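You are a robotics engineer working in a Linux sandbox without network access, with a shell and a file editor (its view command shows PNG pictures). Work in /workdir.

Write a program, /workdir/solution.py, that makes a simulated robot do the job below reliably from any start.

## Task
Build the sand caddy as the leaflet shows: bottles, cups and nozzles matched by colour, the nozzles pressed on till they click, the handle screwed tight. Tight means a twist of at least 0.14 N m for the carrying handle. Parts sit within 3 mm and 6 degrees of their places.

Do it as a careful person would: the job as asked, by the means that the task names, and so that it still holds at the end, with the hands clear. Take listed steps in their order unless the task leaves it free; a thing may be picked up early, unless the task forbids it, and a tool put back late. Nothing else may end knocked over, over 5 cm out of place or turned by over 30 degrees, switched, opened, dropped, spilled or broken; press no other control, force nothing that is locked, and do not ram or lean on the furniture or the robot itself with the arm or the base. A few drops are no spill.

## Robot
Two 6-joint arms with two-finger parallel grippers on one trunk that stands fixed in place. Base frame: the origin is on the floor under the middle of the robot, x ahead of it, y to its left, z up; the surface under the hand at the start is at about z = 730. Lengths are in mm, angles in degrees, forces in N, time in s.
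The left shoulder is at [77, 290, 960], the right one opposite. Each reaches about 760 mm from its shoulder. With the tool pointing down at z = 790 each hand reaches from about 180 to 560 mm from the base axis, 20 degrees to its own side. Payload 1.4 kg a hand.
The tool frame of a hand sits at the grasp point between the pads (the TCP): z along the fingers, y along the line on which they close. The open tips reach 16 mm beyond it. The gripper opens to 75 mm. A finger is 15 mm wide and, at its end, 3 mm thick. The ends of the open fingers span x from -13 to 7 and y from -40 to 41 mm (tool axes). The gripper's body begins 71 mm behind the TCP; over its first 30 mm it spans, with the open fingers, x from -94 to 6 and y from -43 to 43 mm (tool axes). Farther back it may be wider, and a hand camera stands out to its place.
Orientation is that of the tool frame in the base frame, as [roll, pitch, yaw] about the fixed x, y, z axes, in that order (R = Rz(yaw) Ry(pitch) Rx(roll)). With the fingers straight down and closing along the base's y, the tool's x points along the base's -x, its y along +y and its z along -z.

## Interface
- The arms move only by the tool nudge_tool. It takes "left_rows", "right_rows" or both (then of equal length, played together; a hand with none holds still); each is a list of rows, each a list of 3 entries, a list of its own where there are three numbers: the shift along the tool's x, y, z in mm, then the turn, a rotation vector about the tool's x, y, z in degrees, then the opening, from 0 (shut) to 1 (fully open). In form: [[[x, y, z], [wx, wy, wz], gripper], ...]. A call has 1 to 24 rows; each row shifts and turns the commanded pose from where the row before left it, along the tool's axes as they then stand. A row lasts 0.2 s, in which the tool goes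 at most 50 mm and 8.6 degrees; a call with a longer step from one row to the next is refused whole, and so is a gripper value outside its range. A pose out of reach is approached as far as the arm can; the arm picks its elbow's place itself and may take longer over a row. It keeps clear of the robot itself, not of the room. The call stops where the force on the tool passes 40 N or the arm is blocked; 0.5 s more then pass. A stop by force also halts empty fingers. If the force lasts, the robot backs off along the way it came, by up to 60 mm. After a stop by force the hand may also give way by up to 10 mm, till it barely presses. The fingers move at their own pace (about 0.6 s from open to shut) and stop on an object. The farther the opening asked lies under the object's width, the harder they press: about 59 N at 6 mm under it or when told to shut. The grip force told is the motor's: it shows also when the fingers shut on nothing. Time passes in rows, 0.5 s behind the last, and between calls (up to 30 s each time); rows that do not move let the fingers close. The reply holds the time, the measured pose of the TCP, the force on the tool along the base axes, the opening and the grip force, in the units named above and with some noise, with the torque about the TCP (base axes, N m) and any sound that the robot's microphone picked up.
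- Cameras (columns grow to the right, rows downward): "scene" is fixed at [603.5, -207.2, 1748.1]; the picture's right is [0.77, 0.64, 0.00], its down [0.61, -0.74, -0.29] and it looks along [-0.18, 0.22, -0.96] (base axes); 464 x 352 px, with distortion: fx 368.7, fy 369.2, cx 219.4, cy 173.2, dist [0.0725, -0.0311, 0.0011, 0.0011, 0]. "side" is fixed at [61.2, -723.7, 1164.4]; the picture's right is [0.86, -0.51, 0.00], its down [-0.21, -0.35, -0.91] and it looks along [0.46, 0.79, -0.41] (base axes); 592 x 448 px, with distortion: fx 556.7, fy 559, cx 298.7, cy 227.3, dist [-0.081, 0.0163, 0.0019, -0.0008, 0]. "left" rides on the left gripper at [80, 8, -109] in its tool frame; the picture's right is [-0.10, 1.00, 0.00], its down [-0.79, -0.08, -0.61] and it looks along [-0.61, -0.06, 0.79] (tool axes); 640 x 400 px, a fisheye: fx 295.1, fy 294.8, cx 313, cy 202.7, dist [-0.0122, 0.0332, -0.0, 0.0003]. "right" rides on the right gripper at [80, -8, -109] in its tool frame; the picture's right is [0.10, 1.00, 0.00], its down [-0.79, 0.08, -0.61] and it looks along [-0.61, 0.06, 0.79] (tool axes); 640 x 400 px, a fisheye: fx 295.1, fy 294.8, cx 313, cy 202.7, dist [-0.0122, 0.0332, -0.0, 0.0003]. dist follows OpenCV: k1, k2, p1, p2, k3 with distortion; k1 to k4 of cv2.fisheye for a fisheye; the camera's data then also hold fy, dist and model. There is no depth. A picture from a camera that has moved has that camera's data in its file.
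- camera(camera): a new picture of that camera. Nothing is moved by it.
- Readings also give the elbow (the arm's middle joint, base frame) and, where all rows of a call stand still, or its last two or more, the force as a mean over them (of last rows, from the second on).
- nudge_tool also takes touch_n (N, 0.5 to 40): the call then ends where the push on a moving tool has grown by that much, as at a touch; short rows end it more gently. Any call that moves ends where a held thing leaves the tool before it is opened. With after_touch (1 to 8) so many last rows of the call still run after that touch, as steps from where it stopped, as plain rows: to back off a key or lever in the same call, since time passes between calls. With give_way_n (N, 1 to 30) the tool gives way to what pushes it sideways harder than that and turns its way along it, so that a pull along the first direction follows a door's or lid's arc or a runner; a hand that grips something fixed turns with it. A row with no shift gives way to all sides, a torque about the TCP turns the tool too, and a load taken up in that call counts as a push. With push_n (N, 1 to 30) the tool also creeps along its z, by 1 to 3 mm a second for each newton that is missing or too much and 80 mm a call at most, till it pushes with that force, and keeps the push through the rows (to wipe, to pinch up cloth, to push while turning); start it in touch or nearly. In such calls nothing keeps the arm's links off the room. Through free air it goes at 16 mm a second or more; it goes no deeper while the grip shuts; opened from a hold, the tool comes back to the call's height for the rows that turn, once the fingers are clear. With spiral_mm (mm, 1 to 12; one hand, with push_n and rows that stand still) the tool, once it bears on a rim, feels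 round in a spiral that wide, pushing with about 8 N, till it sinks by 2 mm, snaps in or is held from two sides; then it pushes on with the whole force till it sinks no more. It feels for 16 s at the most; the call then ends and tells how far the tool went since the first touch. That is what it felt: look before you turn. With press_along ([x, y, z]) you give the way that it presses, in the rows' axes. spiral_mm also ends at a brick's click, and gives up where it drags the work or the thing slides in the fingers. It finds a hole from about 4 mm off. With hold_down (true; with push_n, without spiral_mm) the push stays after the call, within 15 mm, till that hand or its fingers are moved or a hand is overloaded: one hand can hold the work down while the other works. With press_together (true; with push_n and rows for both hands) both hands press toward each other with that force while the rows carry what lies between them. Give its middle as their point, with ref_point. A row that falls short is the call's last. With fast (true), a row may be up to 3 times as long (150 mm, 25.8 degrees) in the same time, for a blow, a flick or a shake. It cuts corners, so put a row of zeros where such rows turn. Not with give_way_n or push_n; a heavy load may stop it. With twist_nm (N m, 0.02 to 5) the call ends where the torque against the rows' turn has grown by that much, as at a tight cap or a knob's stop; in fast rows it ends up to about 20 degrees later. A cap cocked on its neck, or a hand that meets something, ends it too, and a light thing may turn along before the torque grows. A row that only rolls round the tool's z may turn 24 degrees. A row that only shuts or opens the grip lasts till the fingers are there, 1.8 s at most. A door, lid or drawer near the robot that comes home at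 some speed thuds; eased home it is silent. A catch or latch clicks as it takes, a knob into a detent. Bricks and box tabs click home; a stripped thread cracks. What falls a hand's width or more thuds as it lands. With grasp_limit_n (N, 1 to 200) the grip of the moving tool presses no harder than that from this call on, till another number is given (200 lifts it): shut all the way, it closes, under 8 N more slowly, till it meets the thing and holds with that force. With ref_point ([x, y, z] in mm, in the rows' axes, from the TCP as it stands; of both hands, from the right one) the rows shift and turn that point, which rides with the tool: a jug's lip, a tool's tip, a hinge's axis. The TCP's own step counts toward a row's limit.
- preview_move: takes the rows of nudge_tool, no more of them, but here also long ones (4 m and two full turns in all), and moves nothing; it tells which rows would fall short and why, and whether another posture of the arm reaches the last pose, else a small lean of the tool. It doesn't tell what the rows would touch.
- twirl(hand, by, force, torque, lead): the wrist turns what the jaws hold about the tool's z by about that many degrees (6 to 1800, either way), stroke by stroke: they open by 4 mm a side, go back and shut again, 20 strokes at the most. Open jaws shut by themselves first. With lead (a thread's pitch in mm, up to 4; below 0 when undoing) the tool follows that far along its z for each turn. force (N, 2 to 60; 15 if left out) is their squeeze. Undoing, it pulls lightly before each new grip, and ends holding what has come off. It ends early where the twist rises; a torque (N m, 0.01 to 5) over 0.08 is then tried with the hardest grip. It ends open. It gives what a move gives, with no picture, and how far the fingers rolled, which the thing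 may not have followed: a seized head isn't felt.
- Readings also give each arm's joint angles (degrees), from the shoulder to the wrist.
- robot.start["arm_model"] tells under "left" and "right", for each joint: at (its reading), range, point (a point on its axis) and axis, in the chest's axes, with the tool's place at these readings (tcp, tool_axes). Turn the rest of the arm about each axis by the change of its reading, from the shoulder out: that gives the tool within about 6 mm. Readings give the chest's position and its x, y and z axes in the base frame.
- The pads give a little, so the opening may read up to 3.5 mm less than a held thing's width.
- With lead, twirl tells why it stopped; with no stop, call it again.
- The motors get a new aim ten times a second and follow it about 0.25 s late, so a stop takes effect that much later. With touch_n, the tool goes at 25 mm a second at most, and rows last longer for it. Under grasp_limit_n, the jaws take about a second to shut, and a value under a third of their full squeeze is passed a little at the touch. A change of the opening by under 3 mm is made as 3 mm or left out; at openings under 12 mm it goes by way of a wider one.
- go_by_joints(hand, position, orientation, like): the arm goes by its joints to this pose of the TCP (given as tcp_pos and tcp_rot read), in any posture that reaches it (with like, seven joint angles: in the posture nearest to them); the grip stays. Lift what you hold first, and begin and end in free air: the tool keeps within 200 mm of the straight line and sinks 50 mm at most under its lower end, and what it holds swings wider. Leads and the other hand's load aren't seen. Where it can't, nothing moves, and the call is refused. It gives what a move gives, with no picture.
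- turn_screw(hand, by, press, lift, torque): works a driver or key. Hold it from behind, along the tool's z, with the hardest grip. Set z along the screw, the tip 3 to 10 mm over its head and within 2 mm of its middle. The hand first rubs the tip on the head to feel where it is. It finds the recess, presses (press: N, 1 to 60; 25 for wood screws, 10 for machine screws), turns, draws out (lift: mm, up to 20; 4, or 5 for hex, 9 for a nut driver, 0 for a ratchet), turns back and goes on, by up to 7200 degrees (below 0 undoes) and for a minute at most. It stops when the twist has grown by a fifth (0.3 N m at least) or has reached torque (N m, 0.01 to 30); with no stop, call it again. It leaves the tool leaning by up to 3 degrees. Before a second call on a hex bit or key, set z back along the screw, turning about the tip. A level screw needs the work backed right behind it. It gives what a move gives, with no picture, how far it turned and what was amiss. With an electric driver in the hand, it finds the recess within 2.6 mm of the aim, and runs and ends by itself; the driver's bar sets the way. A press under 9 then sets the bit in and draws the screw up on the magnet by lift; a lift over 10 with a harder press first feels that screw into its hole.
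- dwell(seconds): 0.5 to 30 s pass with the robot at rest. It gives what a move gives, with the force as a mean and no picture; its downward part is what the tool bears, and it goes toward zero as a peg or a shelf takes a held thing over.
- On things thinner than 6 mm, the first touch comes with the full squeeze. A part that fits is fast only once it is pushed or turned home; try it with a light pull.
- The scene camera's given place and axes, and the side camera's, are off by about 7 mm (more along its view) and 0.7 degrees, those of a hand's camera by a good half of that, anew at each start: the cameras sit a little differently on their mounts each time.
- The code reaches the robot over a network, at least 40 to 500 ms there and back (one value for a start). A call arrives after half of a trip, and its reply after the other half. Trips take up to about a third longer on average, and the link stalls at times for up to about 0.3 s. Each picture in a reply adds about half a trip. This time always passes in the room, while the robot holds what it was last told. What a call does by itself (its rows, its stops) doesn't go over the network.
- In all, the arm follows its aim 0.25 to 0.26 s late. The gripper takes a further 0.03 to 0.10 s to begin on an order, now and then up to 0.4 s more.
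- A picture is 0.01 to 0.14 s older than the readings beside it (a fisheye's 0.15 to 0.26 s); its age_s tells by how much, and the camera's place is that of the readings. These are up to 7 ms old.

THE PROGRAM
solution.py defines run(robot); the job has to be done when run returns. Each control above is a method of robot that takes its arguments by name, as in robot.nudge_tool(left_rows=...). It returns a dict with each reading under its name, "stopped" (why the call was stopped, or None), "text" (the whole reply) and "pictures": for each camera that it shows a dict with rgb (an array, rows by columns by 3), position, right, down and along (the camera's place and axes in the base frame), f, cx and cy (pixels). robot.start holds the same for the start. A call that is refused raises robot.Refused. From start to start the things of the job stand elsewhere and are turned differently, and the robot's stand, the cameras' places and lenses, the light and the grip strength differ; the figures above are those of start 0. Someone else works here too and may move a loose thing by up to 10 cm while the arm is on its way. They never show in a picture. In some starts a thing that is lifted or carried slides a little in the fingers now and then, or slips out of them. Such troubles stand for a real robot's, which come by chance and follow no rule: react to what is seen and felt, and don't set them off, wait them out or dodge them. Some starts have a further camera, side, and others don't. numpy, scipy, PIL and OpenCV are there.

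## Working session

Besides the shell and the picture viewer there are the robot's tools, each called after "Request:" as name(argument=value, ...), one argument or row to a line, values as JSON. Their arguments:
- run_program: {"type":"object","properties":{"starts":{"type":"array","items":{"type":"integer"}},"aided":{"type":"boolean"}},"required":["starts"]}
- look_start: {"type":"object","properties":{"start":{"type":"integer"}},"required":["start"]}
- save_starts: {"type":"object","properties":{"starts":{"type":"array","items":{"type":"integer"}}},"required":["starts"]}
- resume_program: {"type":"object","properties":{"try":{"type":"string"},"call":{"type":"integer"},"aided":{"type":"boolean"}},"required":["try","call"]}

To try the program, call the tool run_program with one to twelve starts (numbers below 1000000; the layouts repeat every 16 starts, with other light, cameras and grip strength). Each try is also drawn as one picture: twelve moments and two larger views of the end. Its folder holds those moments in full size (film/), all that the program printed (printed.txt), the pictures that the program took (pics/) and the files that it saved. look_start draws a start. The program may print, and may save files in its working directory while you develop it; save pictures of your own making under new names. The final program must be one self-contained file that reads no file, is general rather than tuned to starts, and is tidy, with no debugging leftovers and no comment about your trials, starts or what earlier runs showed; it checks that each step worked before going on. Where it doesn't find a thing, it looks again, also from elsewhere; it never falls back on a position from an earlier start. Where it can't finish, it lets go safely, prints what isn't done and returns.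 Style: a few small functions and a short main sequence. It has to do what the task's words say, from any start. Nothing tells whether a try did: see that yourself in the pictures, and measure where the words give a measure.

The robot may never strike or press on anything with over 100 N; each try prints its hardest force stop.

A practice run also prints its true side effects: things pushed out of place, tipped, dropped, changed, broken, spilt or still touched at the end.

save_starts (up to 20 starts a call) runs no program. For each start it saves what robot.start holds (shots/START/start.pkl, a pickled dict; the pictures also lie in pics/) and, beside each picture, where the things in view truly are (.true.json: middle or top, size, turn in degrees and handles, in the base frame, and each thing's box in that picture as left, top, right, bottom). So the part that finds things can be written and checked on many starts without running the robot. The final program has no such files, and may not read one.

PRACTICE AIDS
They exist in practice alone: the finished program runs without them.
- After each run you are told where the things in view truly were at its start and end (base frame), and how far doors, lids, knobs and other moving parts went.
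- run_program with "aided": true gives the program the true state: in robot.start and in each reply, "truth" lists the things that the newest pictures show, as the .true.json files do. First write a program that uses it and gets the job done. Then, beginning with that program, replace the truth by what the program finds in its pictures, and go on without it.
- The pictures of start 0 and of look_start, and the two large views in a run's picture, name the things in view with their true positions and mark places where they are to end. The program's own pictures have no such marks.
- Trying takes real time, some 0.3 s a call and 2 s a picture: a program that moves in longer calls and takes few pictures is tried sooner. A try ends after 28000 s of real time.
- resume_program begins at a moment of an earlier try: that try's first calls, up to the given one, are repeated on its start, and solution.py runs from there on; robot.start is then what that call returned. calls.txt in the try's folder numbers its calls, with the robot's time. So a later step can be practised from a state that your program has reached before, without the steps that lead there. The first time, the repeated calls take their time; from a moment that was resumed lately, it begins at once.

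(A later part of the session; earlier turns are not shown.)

```bash
cd /workdir && cat src/f_task.py
```

```text
# ---------------------------------------------------------------- the job

WORK_X = 312  # where both arms reach all of the foot
UPRIGHT_WRIST = 10.4  # the tilt that puts the wrist right above the grasp point
CREEP = 0.5  # how far the hand creeps ahead as it bears down
TIGHT = 0.17  # N m over the twist of the freely turning handle


def find_foot(arm, foot):
    """Place the foot, looking from one place after another."""
    known = [] if foot.place is None else [foot.place[:2, 3]]
    for point in (*known, (470, 0), (330, 0), (470, 140), (470, -140)):
        travel(arm, view(arm, point, 230, 10), TABLE + 230)
        picture = arm.picture()
        for guess in (*(guess_foot(arm, picture, height) for height in (24, 50, 92)), foot.place):
            if guess is not None and Sighting(arm, picture, {foot: FOOT_ROUGH}, FAR, guess).accept():
                return
    raise Failure("the foot is nowhere to be seen")


def calibrate(arm, foot):
    """Learn the arm's errors from views of the foot, which also gives both arms one frame."""
    known = foot.place
    find_foot(arm, foot)
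    if norm((foot.place - known)[:3, 3]) < 60 and abs(change(known @ inv(foot.place))[5]) < 10:
        stand = pose(at=-arm.base) @ known @ inv(foot.place) @ pose(at=arm.base)
        arm.errors[BASE] = change(stand @ step(arm.errors[BASE]))
        foot.put(known)
    for height, tilt, turn in ((130, 15, 35), (90, 30, 0), (130, 15, -35), (200, 5, 0)):
        travel(arm, view(arm, foot.place[:3, 3], height, tilt, turn))
        if not look(arm, {foot: STILL}, FAR):
            find_foot(arm, foot)


def astray(arm, foot):
    """Whether the foot is off its berth and still bare: loaded, it can't be taken by its collar."""
    return norm(foot.place[:3, 3] - foot.berth) > 20 and all(thing.carrier is not foot for thing in arm.things)


def drag(arm, foot):
    """Slide the gripped foot toward its berth, as far as the hand can go and keeps hold of it, and let it go.

    The foot is too heavy to carry, so the hand only takes some weight off it, and pulls harder as long as it sticks.
    """
    grasp, held, whole = arm.pose, inv(arm.pose) @ foot.place, (foot.berth - foot.place[:3, 3]) * [1, 1, 0]
    pull, come = 6, np.zeros(3)
    while arm.grips(foot) and (whole - come) @ whole > 4 * norm(whole) and pull < 18:
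        way = (whole - come) / norm(whole - come)
        ahead = shifted(grasp, come + way * min(20, norm(whole - come)))
        if not (arm.reaches(ahead) and arm.may_go(ahead)):
            break
        lead = arm.lead_for(pull * way + 8 * UP, (0, 0, 12))
        if not arm.send([arm.solve(between(arm.pose, ahead, part)) + lead for part in (0.5, 1)], rest=1):
            break
        before, come = come, (arm.pose @ held - foot.place)[:3, 3] * [1, 1, 0]
        pull += (come - before) @ way < 6
    arm.anchor()
    foot.put(pose((0, 0, heading_of(arm.pose @ held)), (*(arm.pose @ held)[:2, 3], TABLE)))
    arm.set_opening(foot.width + 14)


def draw_near(arm, foot):
    """Take the foot by the collar of its stud and bring it to its berth, where both arms can work on it."""
    for _ in range(6):
        if not astray(arm, foot):
            return
        middle = foot.place[:3, 3]
        collar, back = middle + UP * (COLLAR_TOP - 1), pose(at=(0, 0, -12))
        options = [(0.2 * abs(tilt - 15) + 0.1 * abs(turn), pointing(arm.bearing(middle) + turn, tilt, collar) @ back)
                   for tilt in range(-20, 45, 5) for turn in (0, 35, -35, 70, -70)]
        grasp = clearest(arm, options, foot, 30, foot)
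        arm.grip = (foot.width + 14) / 75
        travel(arm, shifted(grasp, UP * 30))
        if look(arm, {foot: FOOT_RESTING}):
            grasp = shifted(grasp, foot.place[:3, 3] - middle)
            arm.settle(shifted(grasp, UP * 22))
            arm.glide(grasp, pace=6)
            arm.settle(grasp)
            arm.set_opening(0)
            drag(arm, foot)
            arm.glide(arm.within_reach(shifted(arm.pose, UP * 60)))
        find_foot(arm, foot)
    raise Failure("the foot could not be drawn near")


def set_up(arm, foot):
    """Calibrate both arms and bring the foot within their reach."""
    find_foot(arm, foot)
    near = min(arm, arm.other, key=lambda each: norm(each.base - foot.place[:3, 3]))
    calibrate(near, foot)
    foot.berth = np.array([WORK_X, np.clip(0.55 * foot.place[1, 3], -55, 55), TABLE])  # clear of both trays
    for _ in range(4):
        draw_near(near, foot)
        known = foot.place
        calibrate(near.other, foot)
        find_foot(near, foot)
        if norm((foot.place - known)[:3, 3]) < 12:
            return
    raise Failure("the arms don't agree where the foot is")


def sees_both(arm, thing, foot):
    """Place the held thing, which may have slid in the fingers, and what it goes on by one picture."""
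    picture, below = arm.picture(), {thing.base: SEATED, foot: FOOT_RESTING}
    sighting = Sighting(arm, picture, {thing: HELD, **below})
    if sighting.score < SEEN[thing.kind][1] + 0.3:
        pinched = pose(at=UP * PINCHED[thing.kind])
        slides = [(0, 0, 0), *np.diag([8, 8, 12]), *np.diag([-8, -8, -12])]
        guesses = [thing.place @ pinched @ pose((0, pitch, 0), (x, 0, z)) @ inv(pinched) for x, z, pitch in slides]
        slid = max((Sighting(arm, picture, {thing: SLID, **below}, FAR, guess) for guess in guesses), key=lambda fit: fit.support)
        sighting = slid if slid.support > 1.3 * sighting.support else sighting
    return sighting.sees(thing.base) and sighting.accept()


def offer(arm, thing, foot):
    """Carry the held thing to just above its seat, checking both on the way. Returns the hand's heading."""
    for _ in range(3):
        options = [(0.05 * abs(turn), holding(thing, thing.seat, arm.bearing(thing.seat) + turn)) for turn in range(-100, 101, 20)]
        heading = heading_of(clearest(arm, options, thing, LIFT[thing.kind][1], thing.base))
        for height in (LIFT[thing.kind][1], thing.entry + 16):
            travel(arm, holding(thing, thing.seat + UP * height, heading))
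            if not sees_both(arm, thing, foot):
                break
        else:
            return heading
        find_foot(arm, foot)
        if astray(arm, foot):
            raise Failure("the foot has been moved")
    raise Failure(f"the {thing.name} could not be brought to its place")


def lower(arm, thing, heading, aim):
    """Lower the held thing onto a point and let it bear there lightly. Returns how far below the point it has sunk."""
    bottom = thing.place[:3, 3]
    arm.glide(holding(thing, aim + UP * 5, heading), pace=5, rest=1)
    arm.settle(holding(thing, aim + UP * 4, heading), bottom, 1.2)
    arm.glide(holding(thing, aim - UP, heading), pace=2, rest=0)
    arm.send([arm.command + arm.lead_for(-UP * force, bottom) for force in (2.5, 5)])
    return aim[2] - thing.pose[2, 3] - GIVE * arm.force[2]


def enter(arm, thing, foot):
    """Set the held thing into its seat. A touch on the rim tells what the camera can't: how far away the thing is."""
    for spread in (1.3, 2.3, 0.8, 1.8):
        heading = offer(arm, thing, foot)
        axes, rim = pose((0, 0, heading))[:3, :3], thing.seat + UP * thing.entry
        sunk = lower(arm, thing, heading, rim + axes @ (0, 5, 0))
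        sight = (thing.pose - arm.pose @ arm.mount)[:3, 3]
        if abs(sunk) < 5:
            thing.put(shifted(thing.pose, sight * sunk / sight[2]), arm)
            for x, y in spread * np.array([(0, 0), (0, 0), (-1, 0), (0, -1), (0, 1), (1, 0)]):
                if lower(arm, thing, heading, rim + axes @ (x - CREEP, y, 0)) > thing.entry / 6:
                    return heading
        arm.glide(shifted(arm.pose, UP * 15))
    raise Failure(f"the {thing.name} doesn't go in")


def slide_in(arm, thing, foot, short=0):
    """Enter the held thing and slide it down till it is at most so far short of its seat."""
    heading = enter(arm, thing, foot)
    arm.glide(holding(thing, thing.seat + UP * (short - 3), heading), pace=4)
    if (thing.pose[:3, 3] - thing.seat)[2] > short + 3:
        arm.glide(holding(thing, thing.seat + UP * (thing.entry + 12), heading), pace=4)
        raise Failure(f"the {thing.name} doesn't slide down")


def leave(arm, thing, foot):
    """Let go of a part that is on, and see that it sits in its place."""
    let_go(arm, thing, thing.home, thing.base)
    for turn in (None, 25, -25):
        if turn:
            travel(arm, view(arm, thing.seat, thing.seat[2] - TABLE + thing.height + 45, 20, turn))
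        sighting = Sighting(arm, arm.picture(), {thing: SEATED, foot: FOOT_RESTING})
        sighting.accept()
        if sighting.score > 0.8 * SEEN[thing.kind][1]:
            return
    thing.put(None)
    raise Failure(f"the {thing.name} isn't in its place")


def seat_bottle(arm, bottle, foot):
    slide_in(arm, bottle, foot)
    leave(arm, bottle, foot)


def press(arm, nozzle, heading):
    """Press the held nozzle down, harder and harder, and ease off. Tells whether it clicked."""
    arm.clicked = False
    for force in (10, 16, 21, 26, 30, 34):
        if not arm.clicked:
            arm.send([arm.links + arm.lead_for(-UP * force, nozzle.place[:3, 3])], rest=3)
    arm.glide(holding(nozzle, nozzle.seat, heading), pace=2)
    return arm.clicked


def press_nozzle(arm, nozzle, foot):
    """Without a click the nozzle is taken higher up, lest the fingertips bear on the bottle, and pressed again."""
    heading = enter(arm, nozzle, foot)
    for _ in range(4):
        if press(arm, nozzle, heading):
            break
        nozzle.carrier, nozzle.place = nozzle.base, shifted(nozzle.home, UP * 2)
        arm.set_opening(nozzle.width + 7)
        if not grip(arm, nozzle, pose(arm.pose[:3, :3], apply(nozzle.pose, UP * (GRIP_HEIGHT["nozzle"] + 1)))):
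            break
    leave(arm, nozzle, foot)
    if not arm.clicked:
        raise Failure(f"the {nozzle.name} doesn't click")


def swing(arm, point, turn):
    """Turn the hand about the vertical through a point, to a heading so far from the arm's bearing."""
    bearing = arm.bearing(point)
    now = (heading_of(arm.pose) - bearing + 180) % 360 - 180
    turns = np.linspace(now, turn, int(abs(turn - now) / 7.6) + 2)[1:]
    if not arm.follow([pointing(bearing + angle, UPRIGHT_WRIST, point) for angle in turns]):
        raise Failure("the hand was stopped in a stroke")
    return pointing(bearing + turn, UPRIGHT_WRIST, point)


def tighten(arm, handle):
    """Turn the handle, stroke by stroke, till its twist has risen. The grip is light enough to slip then."""
    knob, twists = apply(handle.pose, UP * (GRIP_HEIGHT["handle"] - 3)), []
    for squeeze in [23] * 7 + [27] * 3:
        arm.set_opening(handle.width + SLACK)
        arm.settle(swing(arm, knob, 90))
        arm.set_opening(0, grasp_limit_n=squeeze)
        arm.send([], rest=3)
        for turn in (45, 0, -45, -90):
            swing(arm, knob - 2 * UP, turn)
            twists.append(arm.torque[2])
            if twists[-1] - np.median(twists) > TIGHT and arm.grips(handle):
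                swing(arm, knob - 2 * UP, turn - 8)
                return True
    return False


def screw_handle(arm, handle, foot):
    slide_in(arm, handle, foot, THREAD)
    handle.carrier, handle.place = foot, shifted(handle.home, UP * THREAD / 2)
    tight = tighten(arm, handle)
    leave(arm, handle, foot)
    if not tight:
        raise Failure("the handle doesn't get tight")


def put_on(arm, thing, foot):
    """Take a part and fix it in its place."""
    fix = {"bottle": seat_bottle, "nozzle": press_nozzle, "handle": screw_handle}[thing.kind]
    if thing.carrier is None:
        draw_near(nearer(arm, foot), foot)
    fix(thing.carrier or take(arm, thing), thing, foot)


def persist(action, arm, thing, *others):
    """Do something with a thing, beginning again after a mishap unless that thing is already on."""
    for tries_left in reversed(range(6)):
        try:
            return action(arm, thing, *others)
        except (Failure, arm.robot.Refused) as trouble:
            if thing.is_on or not tries_left:
                raise
            print(f"Trying again: {trouble}")
            free_hand(arm)
            free_hand(arm.other)


def run(robot):
    foot, bottles, nozzles, handle = make_parts()
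    parts = [*bottles, *nozzles, handle]
    left, right = (Arm(robot, side, [foot, *parts]) for side in ("left", "right"))
    left.other, right.other = right, left
    try:
        for arm in (right, left):
            arm.anchor()
            arm.calibrate_mount()
            park(arm)
        persist(set_up, left, foot)
        persist(search, right, *nozzles, handle)
        persist(search, left, *bottles)
        for part in parts:
            persist(put_on, left if part in bottles else right, part, foot)
        print("The sand caddy is built.")
    except (Failure, robot.Refused) as trouble:
        missing = [part.name for part in parts if not part.is_on]
        print(f"Stopped: {trouble}. Not put on: {', '.join(missing) or 'nothing'}.")
    for arm in (left, right):
        with suppress(robot.Refused):
            free_hand(arm)
```

```bash
cd /workdir && cat src/c_arm.py
```

```text
# ---------------------------------------------------------------- the arms

JOINTS = [0, 1, 3, 4, 5, 6]
FRICTION = np.array([0.27, 0.8, 0.65, 0.5, 0.45, 0.38])  # how far a moving joint trails its command
STIFFNESS = np.radians([80, 80, 80, 11, 11, 11])  # N m for a degree of trailing
PLAY = np.array([0.15, 0, 0, 0, 0.08, 0.08])  # how far a link trails its motor
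# an arm's unknown errors: its base's pose, its joints' zeros, its sag, its hand's pose, and the hand's passing error
BASE, ZEROS, SAG, HAND, PASSING = slice(0, 6), slice(6, 12), slice(12, 15), slice(15, 21), slice(21, 27)
ERROR_SPREAD = np.array([15, 15, 4, 0.6, 0.8, 3, 0.1, 0.8, 0.8, 3, 2, 1.5, 0.3, 0.2, 0.3,
                         0.7, 0.5, 0.7, 0.2, 0.25, 0.2, 0.4, 0.5, 0.4, 0.1, 0.1, 0.1])
GIVE = 0.15  # mm that the hand gives, unread, for a newton
ELBOW_BEND = 38  # the least bend at which the elbow still steers well
STAND_FRONT, STAND_TOP, BASE_RADIUS = 168, 900, 70  # the hand has to stay before or above the robot's stand, off its base
TRAYS_FRONT, TRAYS_TOP = 345, TABLE + 19  # and, but for its fingers, before or above the trays
# the hand's rails, motor, camera and camera boom
HAND_BULK = np.vstack([block((-94, -75, -95), (8, 75, -62)), block((-90, -45, -240), (0, 45, -95), 25),
                       block((62, -26, -128), (98, 26, -92)), block((0, -10, -130), (62, 10, -110))])


class Arm:
    """One arm: its kinematics, its calibration against the pictures, and its moves."""

    def __init__(self, robot, side, things):
        self.robot, self.side, self.things = robot, side, things
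        start, model = robot.start, robot.start["arm_model"][side]
        chest = pose(Rotation.from_matrix(np.transpose(start["chest axes"])).as_matrix(), start["chest position"])
        self.zero, self.limits = np.array(model["at"])[JOINTS], np.array(model["range"])[JOINTS]
        self.points = apply(chest, model["point"])[JOINTS]
        self.axes = np.array(model["axis"])[JOINTS] @ chest[:3, :3].T
        self.axes /= norm(self.axes, axis=1, keepdims=True)
        self.home = chest @ pose(Rotation.from_matrix(np.transpose(model["tool_axes"])).as_matrix(), model["tcp"])
        self.base = self.points[0]
        self.errors, self.doubt = np.zeros(len(ERROR_SPREAD)), np.diag(ERROR_SPREAD ** 2)
        self.motors = self.links = self.zero
        self.trim, self.clicked, self.other, self.views_taken = np.zeros(6), False, None, 0
        self.read(start)
        self.command, self.grip = self.motors, 1.0
        camera = start["pictures"][side]
        axes = Rotation.from_matrix(np.transpose([camera["right"], camera["down"], camera["along"]])).as_matrix()
        self.mount = inv(self.chain(self.motors)[0]) @ pose(axes, camera["position"])

    def chain(self, angles):
        """The tool's pose at these joint angles, with each joint's axis and point."""
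        link, axes, points = np.eye(4), [], []
        for axis, point, angle in zip(self.axes, self.points, angles - self.zero):
            axes.append(link[:3, :3] @ axis)
            points.append(apply(link, point))
            turn = pose(axis * angle)
            turn[:3, 3] = point - turn[:3, :3] @ point
            link = link @ turn
        return link @ self.home, np.array(axes), np.array(points)

    def jacobian(self, angles):
        """The tool's shift (mm) and turn for a radian of each joint."""
        tool, axes, points = self.chain(angles)
        return np.vstack([np.cross(axes, tool[:3, 3] - points).T, axes.T])

    def true(self, links, errors=None):
        """Where the hand truly is when its links are at these angles."""
        errors = self.errors if errors is None else errors
        upper, fore, wrist = np.radians(np.cumsum(links[1:4]))
        sag = np.r_[0, errors[SAG] * [np.sin(upper), np.sin(fore), np.sin(wrist)], 0, 0]
        stand = pose(errors[BASE][3:], self.base + errors[BASE][:3]) @ pose(at=-self.base)
        return stand @ self.chain(links + errors[ZEROS] + sag)[0] @ step(errors[HAND] + errors[PASSING])

    @property
    def pose(self):
        return self.true(self.links)

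    @property
    def load(self):
        return next((thing for thing in self.things if thing.carrier is self), None)

    def grips(self, thing):
        return abs(self.opening - thing.width) < 5

    def solve(self, goal, near=None, model=None):
        """The joint angles that put the hand at a pose."""
        angles, weights = self.links if near is None else near, np.array([1, 1, 1, 200, 200, 200])
        for _ in range(30):
            tool = (model or self.true)(angles)
            miss = np.r_[goal[:3, 3] - tool[:3, 3], np.radians(change(goal @ inv(tool))[3:])] * weights
            if np.abs(miss).max() < 0.02:
                return angles
            slopes = self.jacobian(angles) * weights[:, None]
            turn = np.degrees(np.linalg.solve(slopes.T @ slopes + 20 * np.eye(6), slopes.T @ miss))
            angles = np.clip(angles + turn * min(1, 25 / np.abs(turn).max()), *self.limits.T)
        raise Failure(f"the {self.side} hand can't reach {goal[:3, 3].round()}")

    def reaches(self, goal):
        """Whether the hand can work at a pose: with travel left in its joints, and clear of its stand and the trays."""
        try:
            angles = self.solve(goal)
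        except Failure:
            return False
        if angles[2] < ELBOW_BEND or np.abs(self.limits - angles[:, None]).min() < 2:
            return False
        (x, _, z), read = apply(goal, HAND_BULK).T, apply(self.chain(angles)[0], HAND_BULK)
        off_stand = (read[:, 0] > STAND_FRONT) | (read[:, 2] > STAND_TOP)
        off_base = norm((read - self.base)[:, :2], axis=1) > BASE_RADIUS
        return (off_stand & off_base & (z > np.where(x > TRAYS_FRONT, TRAYS_TOP, TABLE + 4))).all()

    def may_go(self, *goals):
        """Ask the robot whether it would go through some poses."""
        tools = [self.chain(angles)[0] for angles in (self.command, *map(self.solve, goals))]
        rows = [change(inv(here) @ there).tolist() for here, there in zip(tools, tools[1:])]
        reply = self.robot.preview_move(**{f"{self.side}_rows": [[row[:3], row[3:], self.grip] for row in rows]})
        return "fall short" not in reply["text"]

    def read(self, reply):
        side = self.side
        tool = pose(Rotation.from_euler("xyz", reply[f"{side}_tcp_rot"], degrees=True).as_matrix(), reply[f"{side}_tcp_pos"])
        self.motors = np.array(reply[f"{side}_joint angles"])[JOINTS]
        with suppress(Failure):  # the tool's pose is told more finely than the angles
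            self.motors = self.solve(tool, self.motors, lambda angles: self.chain(angles)[0])
        self.links = np.clip(self.links, self.motors - PLAY, self.motors + PLAY)
        self.opening, self.squeeze = reply[f"{side}_opening"], reply[f"{side}_grasp_force"]
        self.force, self.torque = np.array(reply[f"{side}_wrist_force"]), np.array(reply[f"{side}_torque"])
        self.clicked |= "snap" in reply["text"] or "click" in reply["text"]

    def send(self, commands, rest=2, **options):
        """Play joint commands, one a row, and then rest for some rows. Tells whether they ran without a stop."""
        tools, rows = [self.chain(angles)[0] for angles in [self.command, *commands]], []
        gripped = self.load and self.grips(self.load)
        for here, there in zip(tools, tools[1:]):
            whole = change(inv(here) @ there)
            count = int(max(norm(whole[:3]) / 48, norm(whole[3:]) / 8.4)) + 1
            for index in range(count):
                row = change(inv(between(here, there, index / count)) @ between(here, there, (index + 1) / count))
                rows.append([row[:3].tolist(), row[3:].tolist(), self.grip])
        rows += [[[0, 0, 0], [0, 0, 0], self.grip]] * rest
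        for first in range(0, len(rows), 24):
            reply = self.robot.nudge_tool(**{f"{self.side}_rows": rows[first:first + 24]}, **options)
            self.read(reply)
            stopped = reply["stopped"] or "out of reach" in reply["text"]
            if stopped:
                self.anchor()
                break
        else:
            self.command = commands[-1] if commands else self.command
        if gripped and not self.grips(self.load):
            raise Failure(f"the {self.load.name} has slipped")
        return not stopped

    def anchor(self):
        """Command the pose that the arm is in: that takes all push out of it, and makes its command known."""
        tool, self.command = self.chain(self.motors)[0], self.motors
        angles = Rotation.from_matrix(tool[:3, :3]).as_euler("xyz", degrees=True)
        with suppress(self.robot.Refused):
            self.read(self.robot.go_by_joints(hand=self.side, position=tool[:3, 3].tolist(), orientation=angles.tolist()))

    def follow(self, path, rest=2, **options):
        """Take the hand through true poses, one a row, each joint led by as much as its friction holds it back."""
        links, commands = self.links, []
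        lead = np.clip(self.command - links - self.trim, -1.5 * FRICTION - PLAY, 1.5 * FRICTION + PLAY)
        for goal in path:
            ahead = self.solve(goal, links)
            lead = lead + (np.sign(ahead - links) * (FRICTION + PLAY) - lead) * (1 - np.exp(-np.abs(ahead - links) / 0.7))
            self.trim = self.trim * np.exp(-norm(ahead - links) / 25)
            commands.append(ahead + lead + self.trim)
            links = ahead
        return self.send(commands, rest, **options)

    def lead_for(self, force, point):
        """How far the command must lead the joints to press with a force at a point (in the tool's frame)."""
        here = apply(self.pose, point)
        slopes = np.array([apply(self.true(self.links + 0.1 * unit), point) - here for unit in np.eye(6)]) / np.radians(0.1)
        return slopes @ force / 1000 / STIFFNESS

    def glide(self, *goals, pace=30, rest=2, **options):
        """Move in straight lines through true poses, at so many mm a row."""
        path = [self.pose]
        for goal in goals:
            start, whole = path[-1], change(inv(path[-1]) @ goal)
            count = int(max(norm(whole[:3]) / pace, norm(whole[3:]) / 6.5)) + 1
            path += [between(start, goal, (index + 1) / count) for index in range(count)]
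        return self.follow(path[1:], rest, **options)

    def settle(self, goal, point=(0, 0, 0), within=1.5):
        """Correct till a point (in the tool's frame) is that near to where the goal pose has it, trimming joints that hang."""
        for _ in range(4):
            if norm((apply(self.pose, point) - apply(goal, point)) * [1, 1, 0.6]) > within:
                before = self.solve(goal) - self.links
                self.glide(goal, pace=12, rest=1)
                miss = self.solve(goal) - self.links
                self.trim = self.trim + np.clip(0.5 * miss, -0.4, 0.4) * (miss * before > 0.6 * before ** 2)

    def set_opening(self, width, **options):
        self.grip = float(np.clip(width / 75, 0, 1))
        self.send([], rest=2, **options)

    def picture(self):
        """A picture from the hand's camera, once the arm has come to rest."""
        for _ in range(5):
            before = self.pose
            self.send([], rest=1)
            if norm(change(inv(before) @ self.pose)) < 1:
                break
        picture = Picture(self.robot.camera(camera=self.side)["pictures"][self.side])
        picture.hide_gripper(inv(self.mount), self.opening)
        return picture

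    def bearing(self, point):
        return np.degrees(np.arctan2(point[1] - self.base[1], point[0] - self.base[0]))

    def within_reach(self, goal):
        """The pose, moved toward the arm's base, up, or away from the base as far as it has to be."""
        inward = (self.base - goal[:3, 3]) * [1, 1, 0]
        for distance in range(0, 200, 8):
            for way in (inward / norm(inward), UP, -inward / norm(inward)):
                if self.reaches(shifted(goal, way * distance)):
                    return shifted(goal, way * distance)
        raise Failure(f"the {self.side} hand can't get near {goal[:3, 3].round()}")

    def calibrate_mount(self):
        for attempt in range(3):
            picture = Picture((self.robot.camera(camera=self.side) if attempt else self.robot.start)["pictures"][self.side])
            mount, match = find_mount(picture, self.mount, self.opening)
            if match > 0.6:
                self.mount = mount
                return
            self.glide(shifted(self.pose, (-15, 0, 15)))
        raise Failure(f"the {self.side} camera doesn't show its fingers")
```

```bash
cd /workdir && cat src/e_handling.py
```

```text
# ---------------------------------------------------------------- moving among the things

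BLADE = np.linspace(FINGER, np.roll(FINGER, 1, axis=0), 4).reshape(-1, 3)
GRIP_HEIGHT = {"bottle": 58, "nozzle": 21, "handle": 146}  # where the grasp point goes, above a standing thing's bottom
PINCHED = {"bottle": 54, "nozzle": 6, "handle": 143}  # where along its axis the pads take it
CAUGHT = {"bottle": 86, "nozzle": 33, "handle": 168}  # where the grasp point is when the fingertips just hold its top
LIFT = {"bottle": (90, 85), "nozzle": (40, 45), "handle": (25, 105)}  # the room needed above where it stood and its seat
RIGHTING = {"bottle": 14, "nozzle": 38, "handle": 0}  # a lean from which it falls back onto its bottom
VIEWS = np.array([(540, 310), (330, 330), (520, 130), (330, 130), (430, 360), (430, 220)])  # points on an arm's side
SLACK = 18  # how much wider than a thing the fingers open
SIDE_ROOM = 190  # how far the hand may go out beyond the outermost part


def clearance(arm, tool, opening, ignored=None, ground=0):
    """How far the hand at a pose, with its load, stays from the other things and from a ground level."""
    blade = BLADE + [0, opening / 2, 0]
    points = [HAND_BULK, blade, blade * [1, -1, 1]]
    if arm.load:
        half = 0.8 * arm.load.radius
        points.append(apply(arm.load.place, block((-half, -half, 0), (half, half, arm.load.height))))
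    points = apply(tool, np.vstack(points))
    least = points[:, 2].min() - ground
    for thing in arm.things:
        if thing.place is not None and thing.carrier is not arm and thing is not ignored:
            local = apply(inv(thing.pose), points)
            gaps = np.c_[norm(local[:, :2], axis=1) - thing.radius, np.maximum(local[:, 2] - thing.height, -local[:, 2])]
            least = min(least, (norm(np.maximum(gaps, 0), axis=1) + np.minimum(gaps.max(1), 0)).min())
    return least


def cross_over(arm, goal, floor):
    """Go up, across and down to a pose, as low as the things on the way allow, but not under the floor."""
    start, first = arm.pose, None
    with suppress(Failure):
        for height in max(start[2, 3], goal[2, 3], floor) + np.arange(0, 260, 15):
            first, last = (arm.solve(arm.within_reach(shifted(end, UP * (height - end[2, 3])))) for end in (start, goal))
            gaps = [clearance(arm, arm.true(angles), arm.opening, ground=TRAYS_TOP) for angles in np.linspace(first, last, 25)]
            if min(gaps) >= min(20, gaps[0] - 2, gaps[-1] - 2) > 5:
                break
    if first is None:
        first, last = arm.links, arm.solve(arm.within_reach(goal))
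    count = int(max(norm((arm.true(last) - arm.true(first))[:3, 3]) / 26, np.abs(last - first).max() / 4.5)) + 1
    eased = (1 - np.cos(np.linspace(0, np.pi, count + 1))) / 2
    if not arm.glide(*[arm.true(first + (last - first) * part) for part in eased], goal, pace=44):
        raise Failure(f"the {arm.side} hand was stopped on its way")


def park(arm):
    berth = pointing(0, 10, (300, 1.1 * arm.base[1], TABLE + 240))
    if norm(change(inv(berth) @ arm.pose)) > 30:
        cross_over(arm, berth, TABLE + 240)


def travel(arm, goal, floor=TABLE):
    """Go to a pose, with the other arm out of the way."""
    park(arm.other)
    cross_over(arm, goal, floor)


def view(arm, point, height, tilt=15, turn=0):
    """A hand pose at a height above the table from which the camera looks at a point just beyond the fingertips."""
    tool = pointing(arm.bearing(point) + turn, tilt, (*point[:2], TABLE + height))
    return arm.within_reach(shifted(tool, tool[:3, 0] * [1, 1, 0] * 0.35 * height))


def search(arm, *wanted):
    """Look over the table from one place after another, the arm's own side first, till some things are found."""
    for looker in (arm, arm.other, arm, arm.other):
        for _ in VIEWS:
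            point = VIEWS[looker.views_taken % len(VIEWS)] * [1, np.sign(looker.base[1])]
            looker.views_taken += 1
            travel(looker, view(looker, point, 225, 5, -looker.bearing(point)), TABLE + 225)
            found = survey(looker, wanted)
            wanted = [thing for thing in wanted if thing not in found]
            if not wanted:
                return
        for thing in wanted:
            thing.upset = True
    raise Failure(f"the {wanted[0].name} is nowhere to be seen")


def clearest(arm, options, thing, rise, ignored=None):
    """Of (cost, pose) options for handling a thing, the best one to come down to: clear of others and within reach."""
    side = np.sign(arm.base[1])
    wall = max([330, *(side * other.middle[1] for other in arm.things if other.place is not None)]) + SIDE_ROOM

    def worth(option):
        cost, tool = option
        gaps = [clearance(arm, shifted(tool, UP * up), thing.width + SLACK, ignored) for up in (0, 25, 50)]
        return min(18, wall - (side * apply(tool, HAND_BULK)[:, 1]).max(), *gaps) - cost

    for _, tool in sorted(options, key=worth, reverse=True):
        way_down = [shifted(tool, UP * up) for up in (rise, rise / 2, 0)]
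        if all(map(arm.reaches, way_down)) and arm.may_go(*way_down):
            return tool
    raise Failure(f"the {arm.side} hand finds no way to reach with the {thing.name}")


def standing_grasps(arm, thing):
    """Grasps with their costs, which are high where the thing could not be put on its seat that way."""
    def placeable(tilt):
        over = thing.seat + UP * GRIP_HEIGHT[thing.kind]
        above = pose((0, 0, arm.bearing(over)))[:3, :3] @ (8, 0, LIFT[thing.kind][1])  # with some reach to spare
        tools = (pointing(arm.bearing(over) + turn, tilt, over) for turn in (0, 60, -60, 100, -100))
        return any(arm.reaches(tool) and arm.reaches(shifted(tool, above)) for tool in tools)

    point = apply(thing.pose, UP * GRIP_HEIGHT[thing.kind])
    costs = {tilt: 0.3 * abs(tilt - 12) + (0 if placeable(tilt) else 20) for tilt in (-28, -20, -12, -5, 3, 12, 18, 24, 30, 36)}
    return [(cost + 0.05 * abs(turn), pointing(arm.bearing(point) + turn, tilt, point))
            for tilt, cost in costs.items() for turn in range(-80, 81, 20)]


def lying_grasps(thing):
    """Grasps across a lying thing with their costs, which are low where the hand has little to turn to stand it up."""
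    point, (x, y, _) = apply(thing.pose, UP * PINCHED[thing.kind]), thing.pose[:3, 2]
    options = []
    for heading, way in ((np.degrees(np.arctan2(y, x)), -1), (np.degrees(np.arctan2(-y, -x)), 1)):
        for tilt in range(-32, 45, 4):
            for askew in (0, 15, -15, 30, -30):
                tool = pointing(heading + askew, tilt, point) @ pose(at=(0, 0, thing.radius - 21))
                options.append((0.2 * (44 - way * tilt + abs(askew)), tool))
    return options


def grip(arm, thing, grasp):
    """Go to a grasp and shut the fingers, which centres the thing between them. Tells whether they hold it."""
    arm.glide(grasp, pace=10)
    arm.settle(grasp, within=1.4)
    arm.set_opening(0)
    if not arm.grips(thing):
        arm.set_opening(thing.width + SLACK)
        return False
    seen, pinched = inv(arm.pose) @ thing.pose, UP * PINCHED[thing.kind]
    pitch = np.degrees(np.arctan2(seen[0, 2], seen[2, 2]))
    thing.carrier, thing.place = arm, pose((0, pitch, 0), apply(seen, pinched) * [1, 0, 1]) @ pose(at=-pinched)
    return True


def let_go(arm, thing, place, carrier=None):
    thing.carrier, thing.place = carrier, place
    arm.set_opening(thing.width + SLACK)
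    arm.glide(arm.within_reach(shifted(arm.pose, UP * (thing.height - GRIP_HEIGHT[thing.kind] + 36))))


def pick_up(arm, thing):
    """Look at a thing from near by and, if it is where it was, pick it up. Tells whether the hand has it."""
    planned, fallen = thing.pose, lies(thing.pose)
    options = lying_grasps(thing) if fallen else standing_grasps(arm, thing)
    grasp = clearest(arm, options, thing, 50 if fallen else LIFT[thing.kind][0], thing)
    arm.grip = (thing.width + SLACK) / 75
    travel(arm, shifted(grasp, UP * (thing.height - GRIP_HEIGHT[thing.kind] + 32)))
    if thing not in survey(arm, [thing]):
        thing.place = None
        return False
    ends = UP * [[0], [thing.height]]
    if norm(apply(thing.pose, ends) - apply(planned, ends), axis=1).max() > 12:
        return False
    moved = apply(thing.pose, UP * PINCHED[thing.kind]) - apply(planned, UP * PINCHED[thing.kind])
    if not grip(arm, thing, shifted(grasp, moved)):
        thing.place, thing.upset = None, True
        return False
    arm.glide(shifted(arm.pose, UP * 25), pace=10, rest=0)
    return True


def set_down(arm, thing):
    """Put the held thing on the bare table: standing if the hand can turn that far, else lying handy for that."""
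    righting, lying = RIGHTING[thing.kind], thing.lying
    points = [np.array([x, np.sign(arm.base[1]) * y]) for x in (260, 295) for y in range(190, 400, 60)]
    tools = [(lean, thing.resting(point, lean, arm.bearing(point) + turn, TABLE) @ inv(thing.place))
             for lean in {0, righting / 2, -righting / 2, righting, -righting, lying, -lying}
             for turn in (80, -80, 45, -45, 0) for point in points]
    tool = clearest(arm, [(0.2 * abs(lean) + 0.003 * norm(change(inv(arm.pose) @ tool)), tool) for lean, tool in tools], thing, 50)
    travel(arm, shifted(tool, UP * 30), TABLE + 110)
    arm.glide(shifted(tool, -2 * UP), pace=4)
    where = tool @ thing.place
    let_go(arm, thing, where if lies(where) else thing.resting(thing.middle, floor=TABLE))


def trace_slip(arm, thing):
    """A thing that has slipped hangs by its neck in the fingertips, or it has fallen and may have upset others."""
    arm.send([], rest=3)
    for part in arm.things:
        part.upset = True
    if arm.opening < 2:
        thing.put(None)
    else:
        thing.place = thing.place @ pose(at=UP * (inv(thing.place)[2, 3] - CAUGHT[thing.kind]))
        look(arm, {thing: SLID}, FAR)


def free_hand(arm):
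    """Set down what the hand carries, let go of anything else, and park it."""
    for _ in range(2):
        with suppress(Failure):
            if arm.load and not arm.grips(arm.load):
                trace_slip(arm, arm.load)
            if arm.load:
                set_down(arm, arm.load)
    if arm.grip == 0 and not arm.load:
        arm.set_opening(arm.opening + SLACK)
    with suppress(Failure):
        park(arm)


def nearer(arm, thing):
    """The arm, or the other one if that is clearly nearer to a thing."""
    return arm.other if norm(thing.middle - arm.base) > norm(thing.middle - arm.other.base) + 60 else arm


def take(arm, thing):
    """Get a thing upright into the hand that is nearer to it. Returns that arm."""
    for _ in range(10):
        if thing.place is None:
            search(arm, thing)
        arm = nearer(arm, thing)
        if pick_up(arm, thing):
            if not lies(thing.pose):
                return arm
            set_down(arm, thing)
    raise Failure(f"the {thing.name} could not be taken")


def holding(thing, at, heading):
    """The hand pose that has the held thing upright with its bottom at a point."""
    hand = inv(thing.place)
    return pose((0, 0, heading - heading_of(hand)), at) @ hand
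```

```bash
cd /workdir && cat twists.py && python3 twists.py 050 051 | cut -c1-260 | tail -30; cat exp8.py | head -60; cat full.py; cat slipres.py
```

```text
import sys,glob,re,numpy as np
pre=[]
for r in sys.argv[1:]:
  for d in sorted(glob.glob(f'runs/{r}_*')):
    try: L=[l for l in open(d+'/dev.txt') if l.startswith('SWING')]
    except: continue
    rows=[]
    for l in L:
        m=re.match(r'SWING (\S+) call \d+ miss \[(.*?)\] F \[(.*?)\] T \[(.*?)\] open (\S+) (\S+)',l)
        rows.append((float(m[1]),np.array(m[2].split(),float),float(m[4].split()[2]),float(m[5]),float(m[6])))
    rows=[x for x in rows if x[0]!=90]
    if not rows: continue
    t=np.array([x[2] for x in rows]); med=np.median(t); pre+=list(t[:-4]-med)
    print(d[5:],len(t),f'med {med:.2f} max before {t[:-4].max():.2f} last',t[-4:],'sq',rows[-1][4],'open',rows[-1][3],'miss',np.hypot(*rows[-1][1][:2]).round(1))
print(np.percentile(pre,[0,1,10,50,90,99,100]))
050_start113 25 med 0.04 max before 0.09 last [0.04 0.06 0.23 0.29] sq 21.3 open 32.9 miss 2.2
050_start116 25 med 0.04 max before 0.08 last [0.02 0.05 0.27 0.24] sq 20.0 open 32.9 miss 1.4
050_start7012 25 med 0.04 max before 0.07 last [0.   0.06 0.23 0.28] sq 20.9 open 33.1 miss 1.5
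050_start7013 26 med 0.06 max before 0.10 last [0.03 0.19 0.34 0.19] sq 22.3 open 32.9 miss 0.1
050_start7014 26 med 0.05 max before 0.08 last [0.05 0.19 0.25 0.34] sq 20.7 open 33.0 miss 1.9
050_start7015 26 med 0.05 max before 0.08 last [0.05 0.2  0.25 0.37] sq 20.9 open 33.0 miss 1.9
050_start7016 25 med 0.03 max before 0.12 last [0.01 0.02 0.23 0.33] sq 20.1 open 33.0 miss 2.1
050_start7017 26 med 0.04 max before 0.10 last [0.04 0.21 0.22 0.17] sq 20.3 open 32.1 miss 8.6
050_start7018 26 med 0.06 max before 0.10 last [0.02 0.19 0.3  0.22] sq 18.4 open 33.1 miss 1.1
050_start7019 26 med 0.05 max before 0.08 last [0.03 0.21 0.26 0.28] sq 18.8 open 33.1 miss 1.0
050_start7020 25 med 0.05 max before 0.08 last [0.04 0.08 0.23 0.34] sq 19.7 open 33.0 miss 1.4
051_start7011 26 med 0.04 max before 0.07 last [0.06 0.21 0.22 0.29] sq 20.3 open 33.2 miss 0.7
051_start7021 26 med 0.05 max before 0.08 last [0.06 0.2  0.28 0.2 ] sq 20.9 open 33.0 miss 2.4
051_start7022 25 med 0.04 max before 0.08 last [0.   0.03 0.31 0.13] sq 19.0 open 33.2 miss 0.7
051_start7023 25 med 0.04 max before 0.08 last [0.03 0.05 0.22 0.25] sq 20.4 open 33.1 miss 2.2
051_start7024 26 med 0.04 max before 0.07 last [0.03 0.17 0.36 0.37] sq 21.7 open 33.0 miss 2.2
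051_start7025 25 med 0.05 max before 0.08 last [0.05 0.   0.25 0.25] sq 22.2 open 33.1 miss 1.4
051_start7026 27 med 0.05 max before 0.08 last [0.21 0.22 0.29 0.27] sq 19.2 open 33.1 miss 0.9
051_start7027 26 med 0.05 max before 0.10 last [0.05 0.19 0.26 0.36] sq 20.5 open 32.9 miss 3.7
051_start7028 26 med 0.05 max before 0.08 last [0.06 0.19 0.21 0.02] sq 20.1 open 27.9 miss 14.2
051_start7029 25 med 0.04 max before 0.08 last [0.05 0.04 0.25 0.35] sq 19.6 open 33.1 miss 1.4
051_start7030 27 med 0.05 max before 0.09 last [0.19 0.18 0.34 0.15] sq 22.0 open 33.1 miss 2.5
051_start7031 25 med 0.04 max before 0.08 last [0.04 0.07 0.25 0.2 ] sq 19.0 open 33.0 miss 1.2
[-0.08    -0.06    -0.04     0.       0.03     0.04515  0.09   ]
from dev import *
def rep(R,handle,tag):
    R.picture(); p=R.pose
    log(tag,'call',R.robot.n,'t',R.robot.t,'at',p[:3,3]-handle.seat,'lean',round(180-lean_of(p),1),'head',round(heading_of(R.pose),1),'F',R.force,'T',R.torque,'q',R.motors,'open',R.opening,'true',R.robot.true(handle),R.robot.true(R.things[0])[:2])
def run(robot):
    robot=Spy(robot); L,R=load(robot,'017_start0/turned'); foot=R.things[0]; handle=R.things[11]
    R.anchor(); R.set_opening(52); handle.carrier,handle.place=foot,shifted(handle.home,UP*3); rep(R,handle,'open')
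    point=apply(handle.pose,UP*146); grasp=pointing(R.bearing(point),0,point)
    R.glide(shifted(R.pose,UP*40)); R.glide(shifted(grasp,UP*40)); R.look({handle:(.5,.5,3,0,0,0),foot:FOOT_RESTING}); log(handle.place[:3,3])
    point=apply(handle.pose,UP*146); grasp=pointing(R.bearing(point),0,point)
    R.glide(grasp,pace=10); R.settle(grasp,within=1); rep(R,handle,'there')
    save([L,R],'regrip')
    for k in range(4):
        r=robot.twirl(hand='right',by=360,force=15,torque=0.2,lead=1.25); R.read(r); rep(R,handle,'twirl'); log(r['text'])
from dev import *
def run(robot): core.run(Spy(robot))
from dev import *
def run(robot):
    robot=Spy(robot); arms=load(robot,'040_start7001/before_purple_nozzle'); left,right=arms
    foot=left.things[0]
    for part in left.things[6:8]:
        arm=core.take(right,part)
        # put it back, and take it again by its cone
        arm.glide(shifted(arm.pose,-23*UP),pace=5); held=part.place; part.put(part.pose)
        arm.set_opening(40); arm.glide(shifted(arm.pose,13*UP),pace=5); arm.set_opening(0); arm.glide(shifted(arm.pose,50*UP),pace=10)
        part.carrier,part.place=arm,held; log('CONE opening',arm.opening,robot.true(part))
        core.free_hand(arm); log('AFTER FREE',part.carrier,part.place is not None and part.middle,robot.true(part))
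        core.put_on(right,part,foot)
    for a in arms: core.free_hand(a)
```

```bash
cd /workdir && cat check.py; ls runs | tail -30; cat edit.py
```

```text
"""Summarise dev logs of a run."""
import sys,glob,re,os
for d in sorted(glob.glob(f'runs/{sys.argv[1]}_*')):
    L=open(d+'/dev.txt').read().split('\n') if os.path.exists(d+'/dev.txt') else []
    print(d,'placed',sum(l.startswith('PLACED') for l in L),'lowers',sum(l.startswith('LOWER') for l in L),'picks',sum(l.startswith('PICK_UP') for l in L),'swings',sum(l.startswith('SWING') for l in L))
    for l in L:
        if l.startswith('PRINT') and 'is built' not in l: print('    ',l[:150])
        if '!!' in l and not re.search(r"None \['(sound|heard|the microphone)",l) and 'preview_move' not in l and 'snap' not in l and 'click' not in l: print('    ',l[:170])
046_start115
046_start116
046_start117
047_start116
048_start113
049_start113
050_start113
050_start116
050_start7011
050_start7012
050_start7013
050_start7014
050_start7015
050_start7016
050_start7017
050_start7018
050_start7019
050_start7020
051_start7011
051_start7021
051_start7022
051_start7023
051_start7024
051_start7025
051_start7026
051_start7027
051_start7028
051_start7029
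051_start7030
051_start7031
def sub(p,*pairs):
    p='src/'+p if '/' not in p and not p.startswith('exp') and p!='dev.py' else p
    s=open(p).read()
    for a,b in pairs:
        assert a in s,(p,a); s=s.replace(a,b)
    open(p,'w').write(s)
def cut(p,a,b,new):
    p='src/'+p if not p.startswith('exp') else p; s=open(p).read(); i=s.index(a); j=s.index(b,i) if b else len(s)
    open(p,'w').write(s[:i]+new+s[j:])
```

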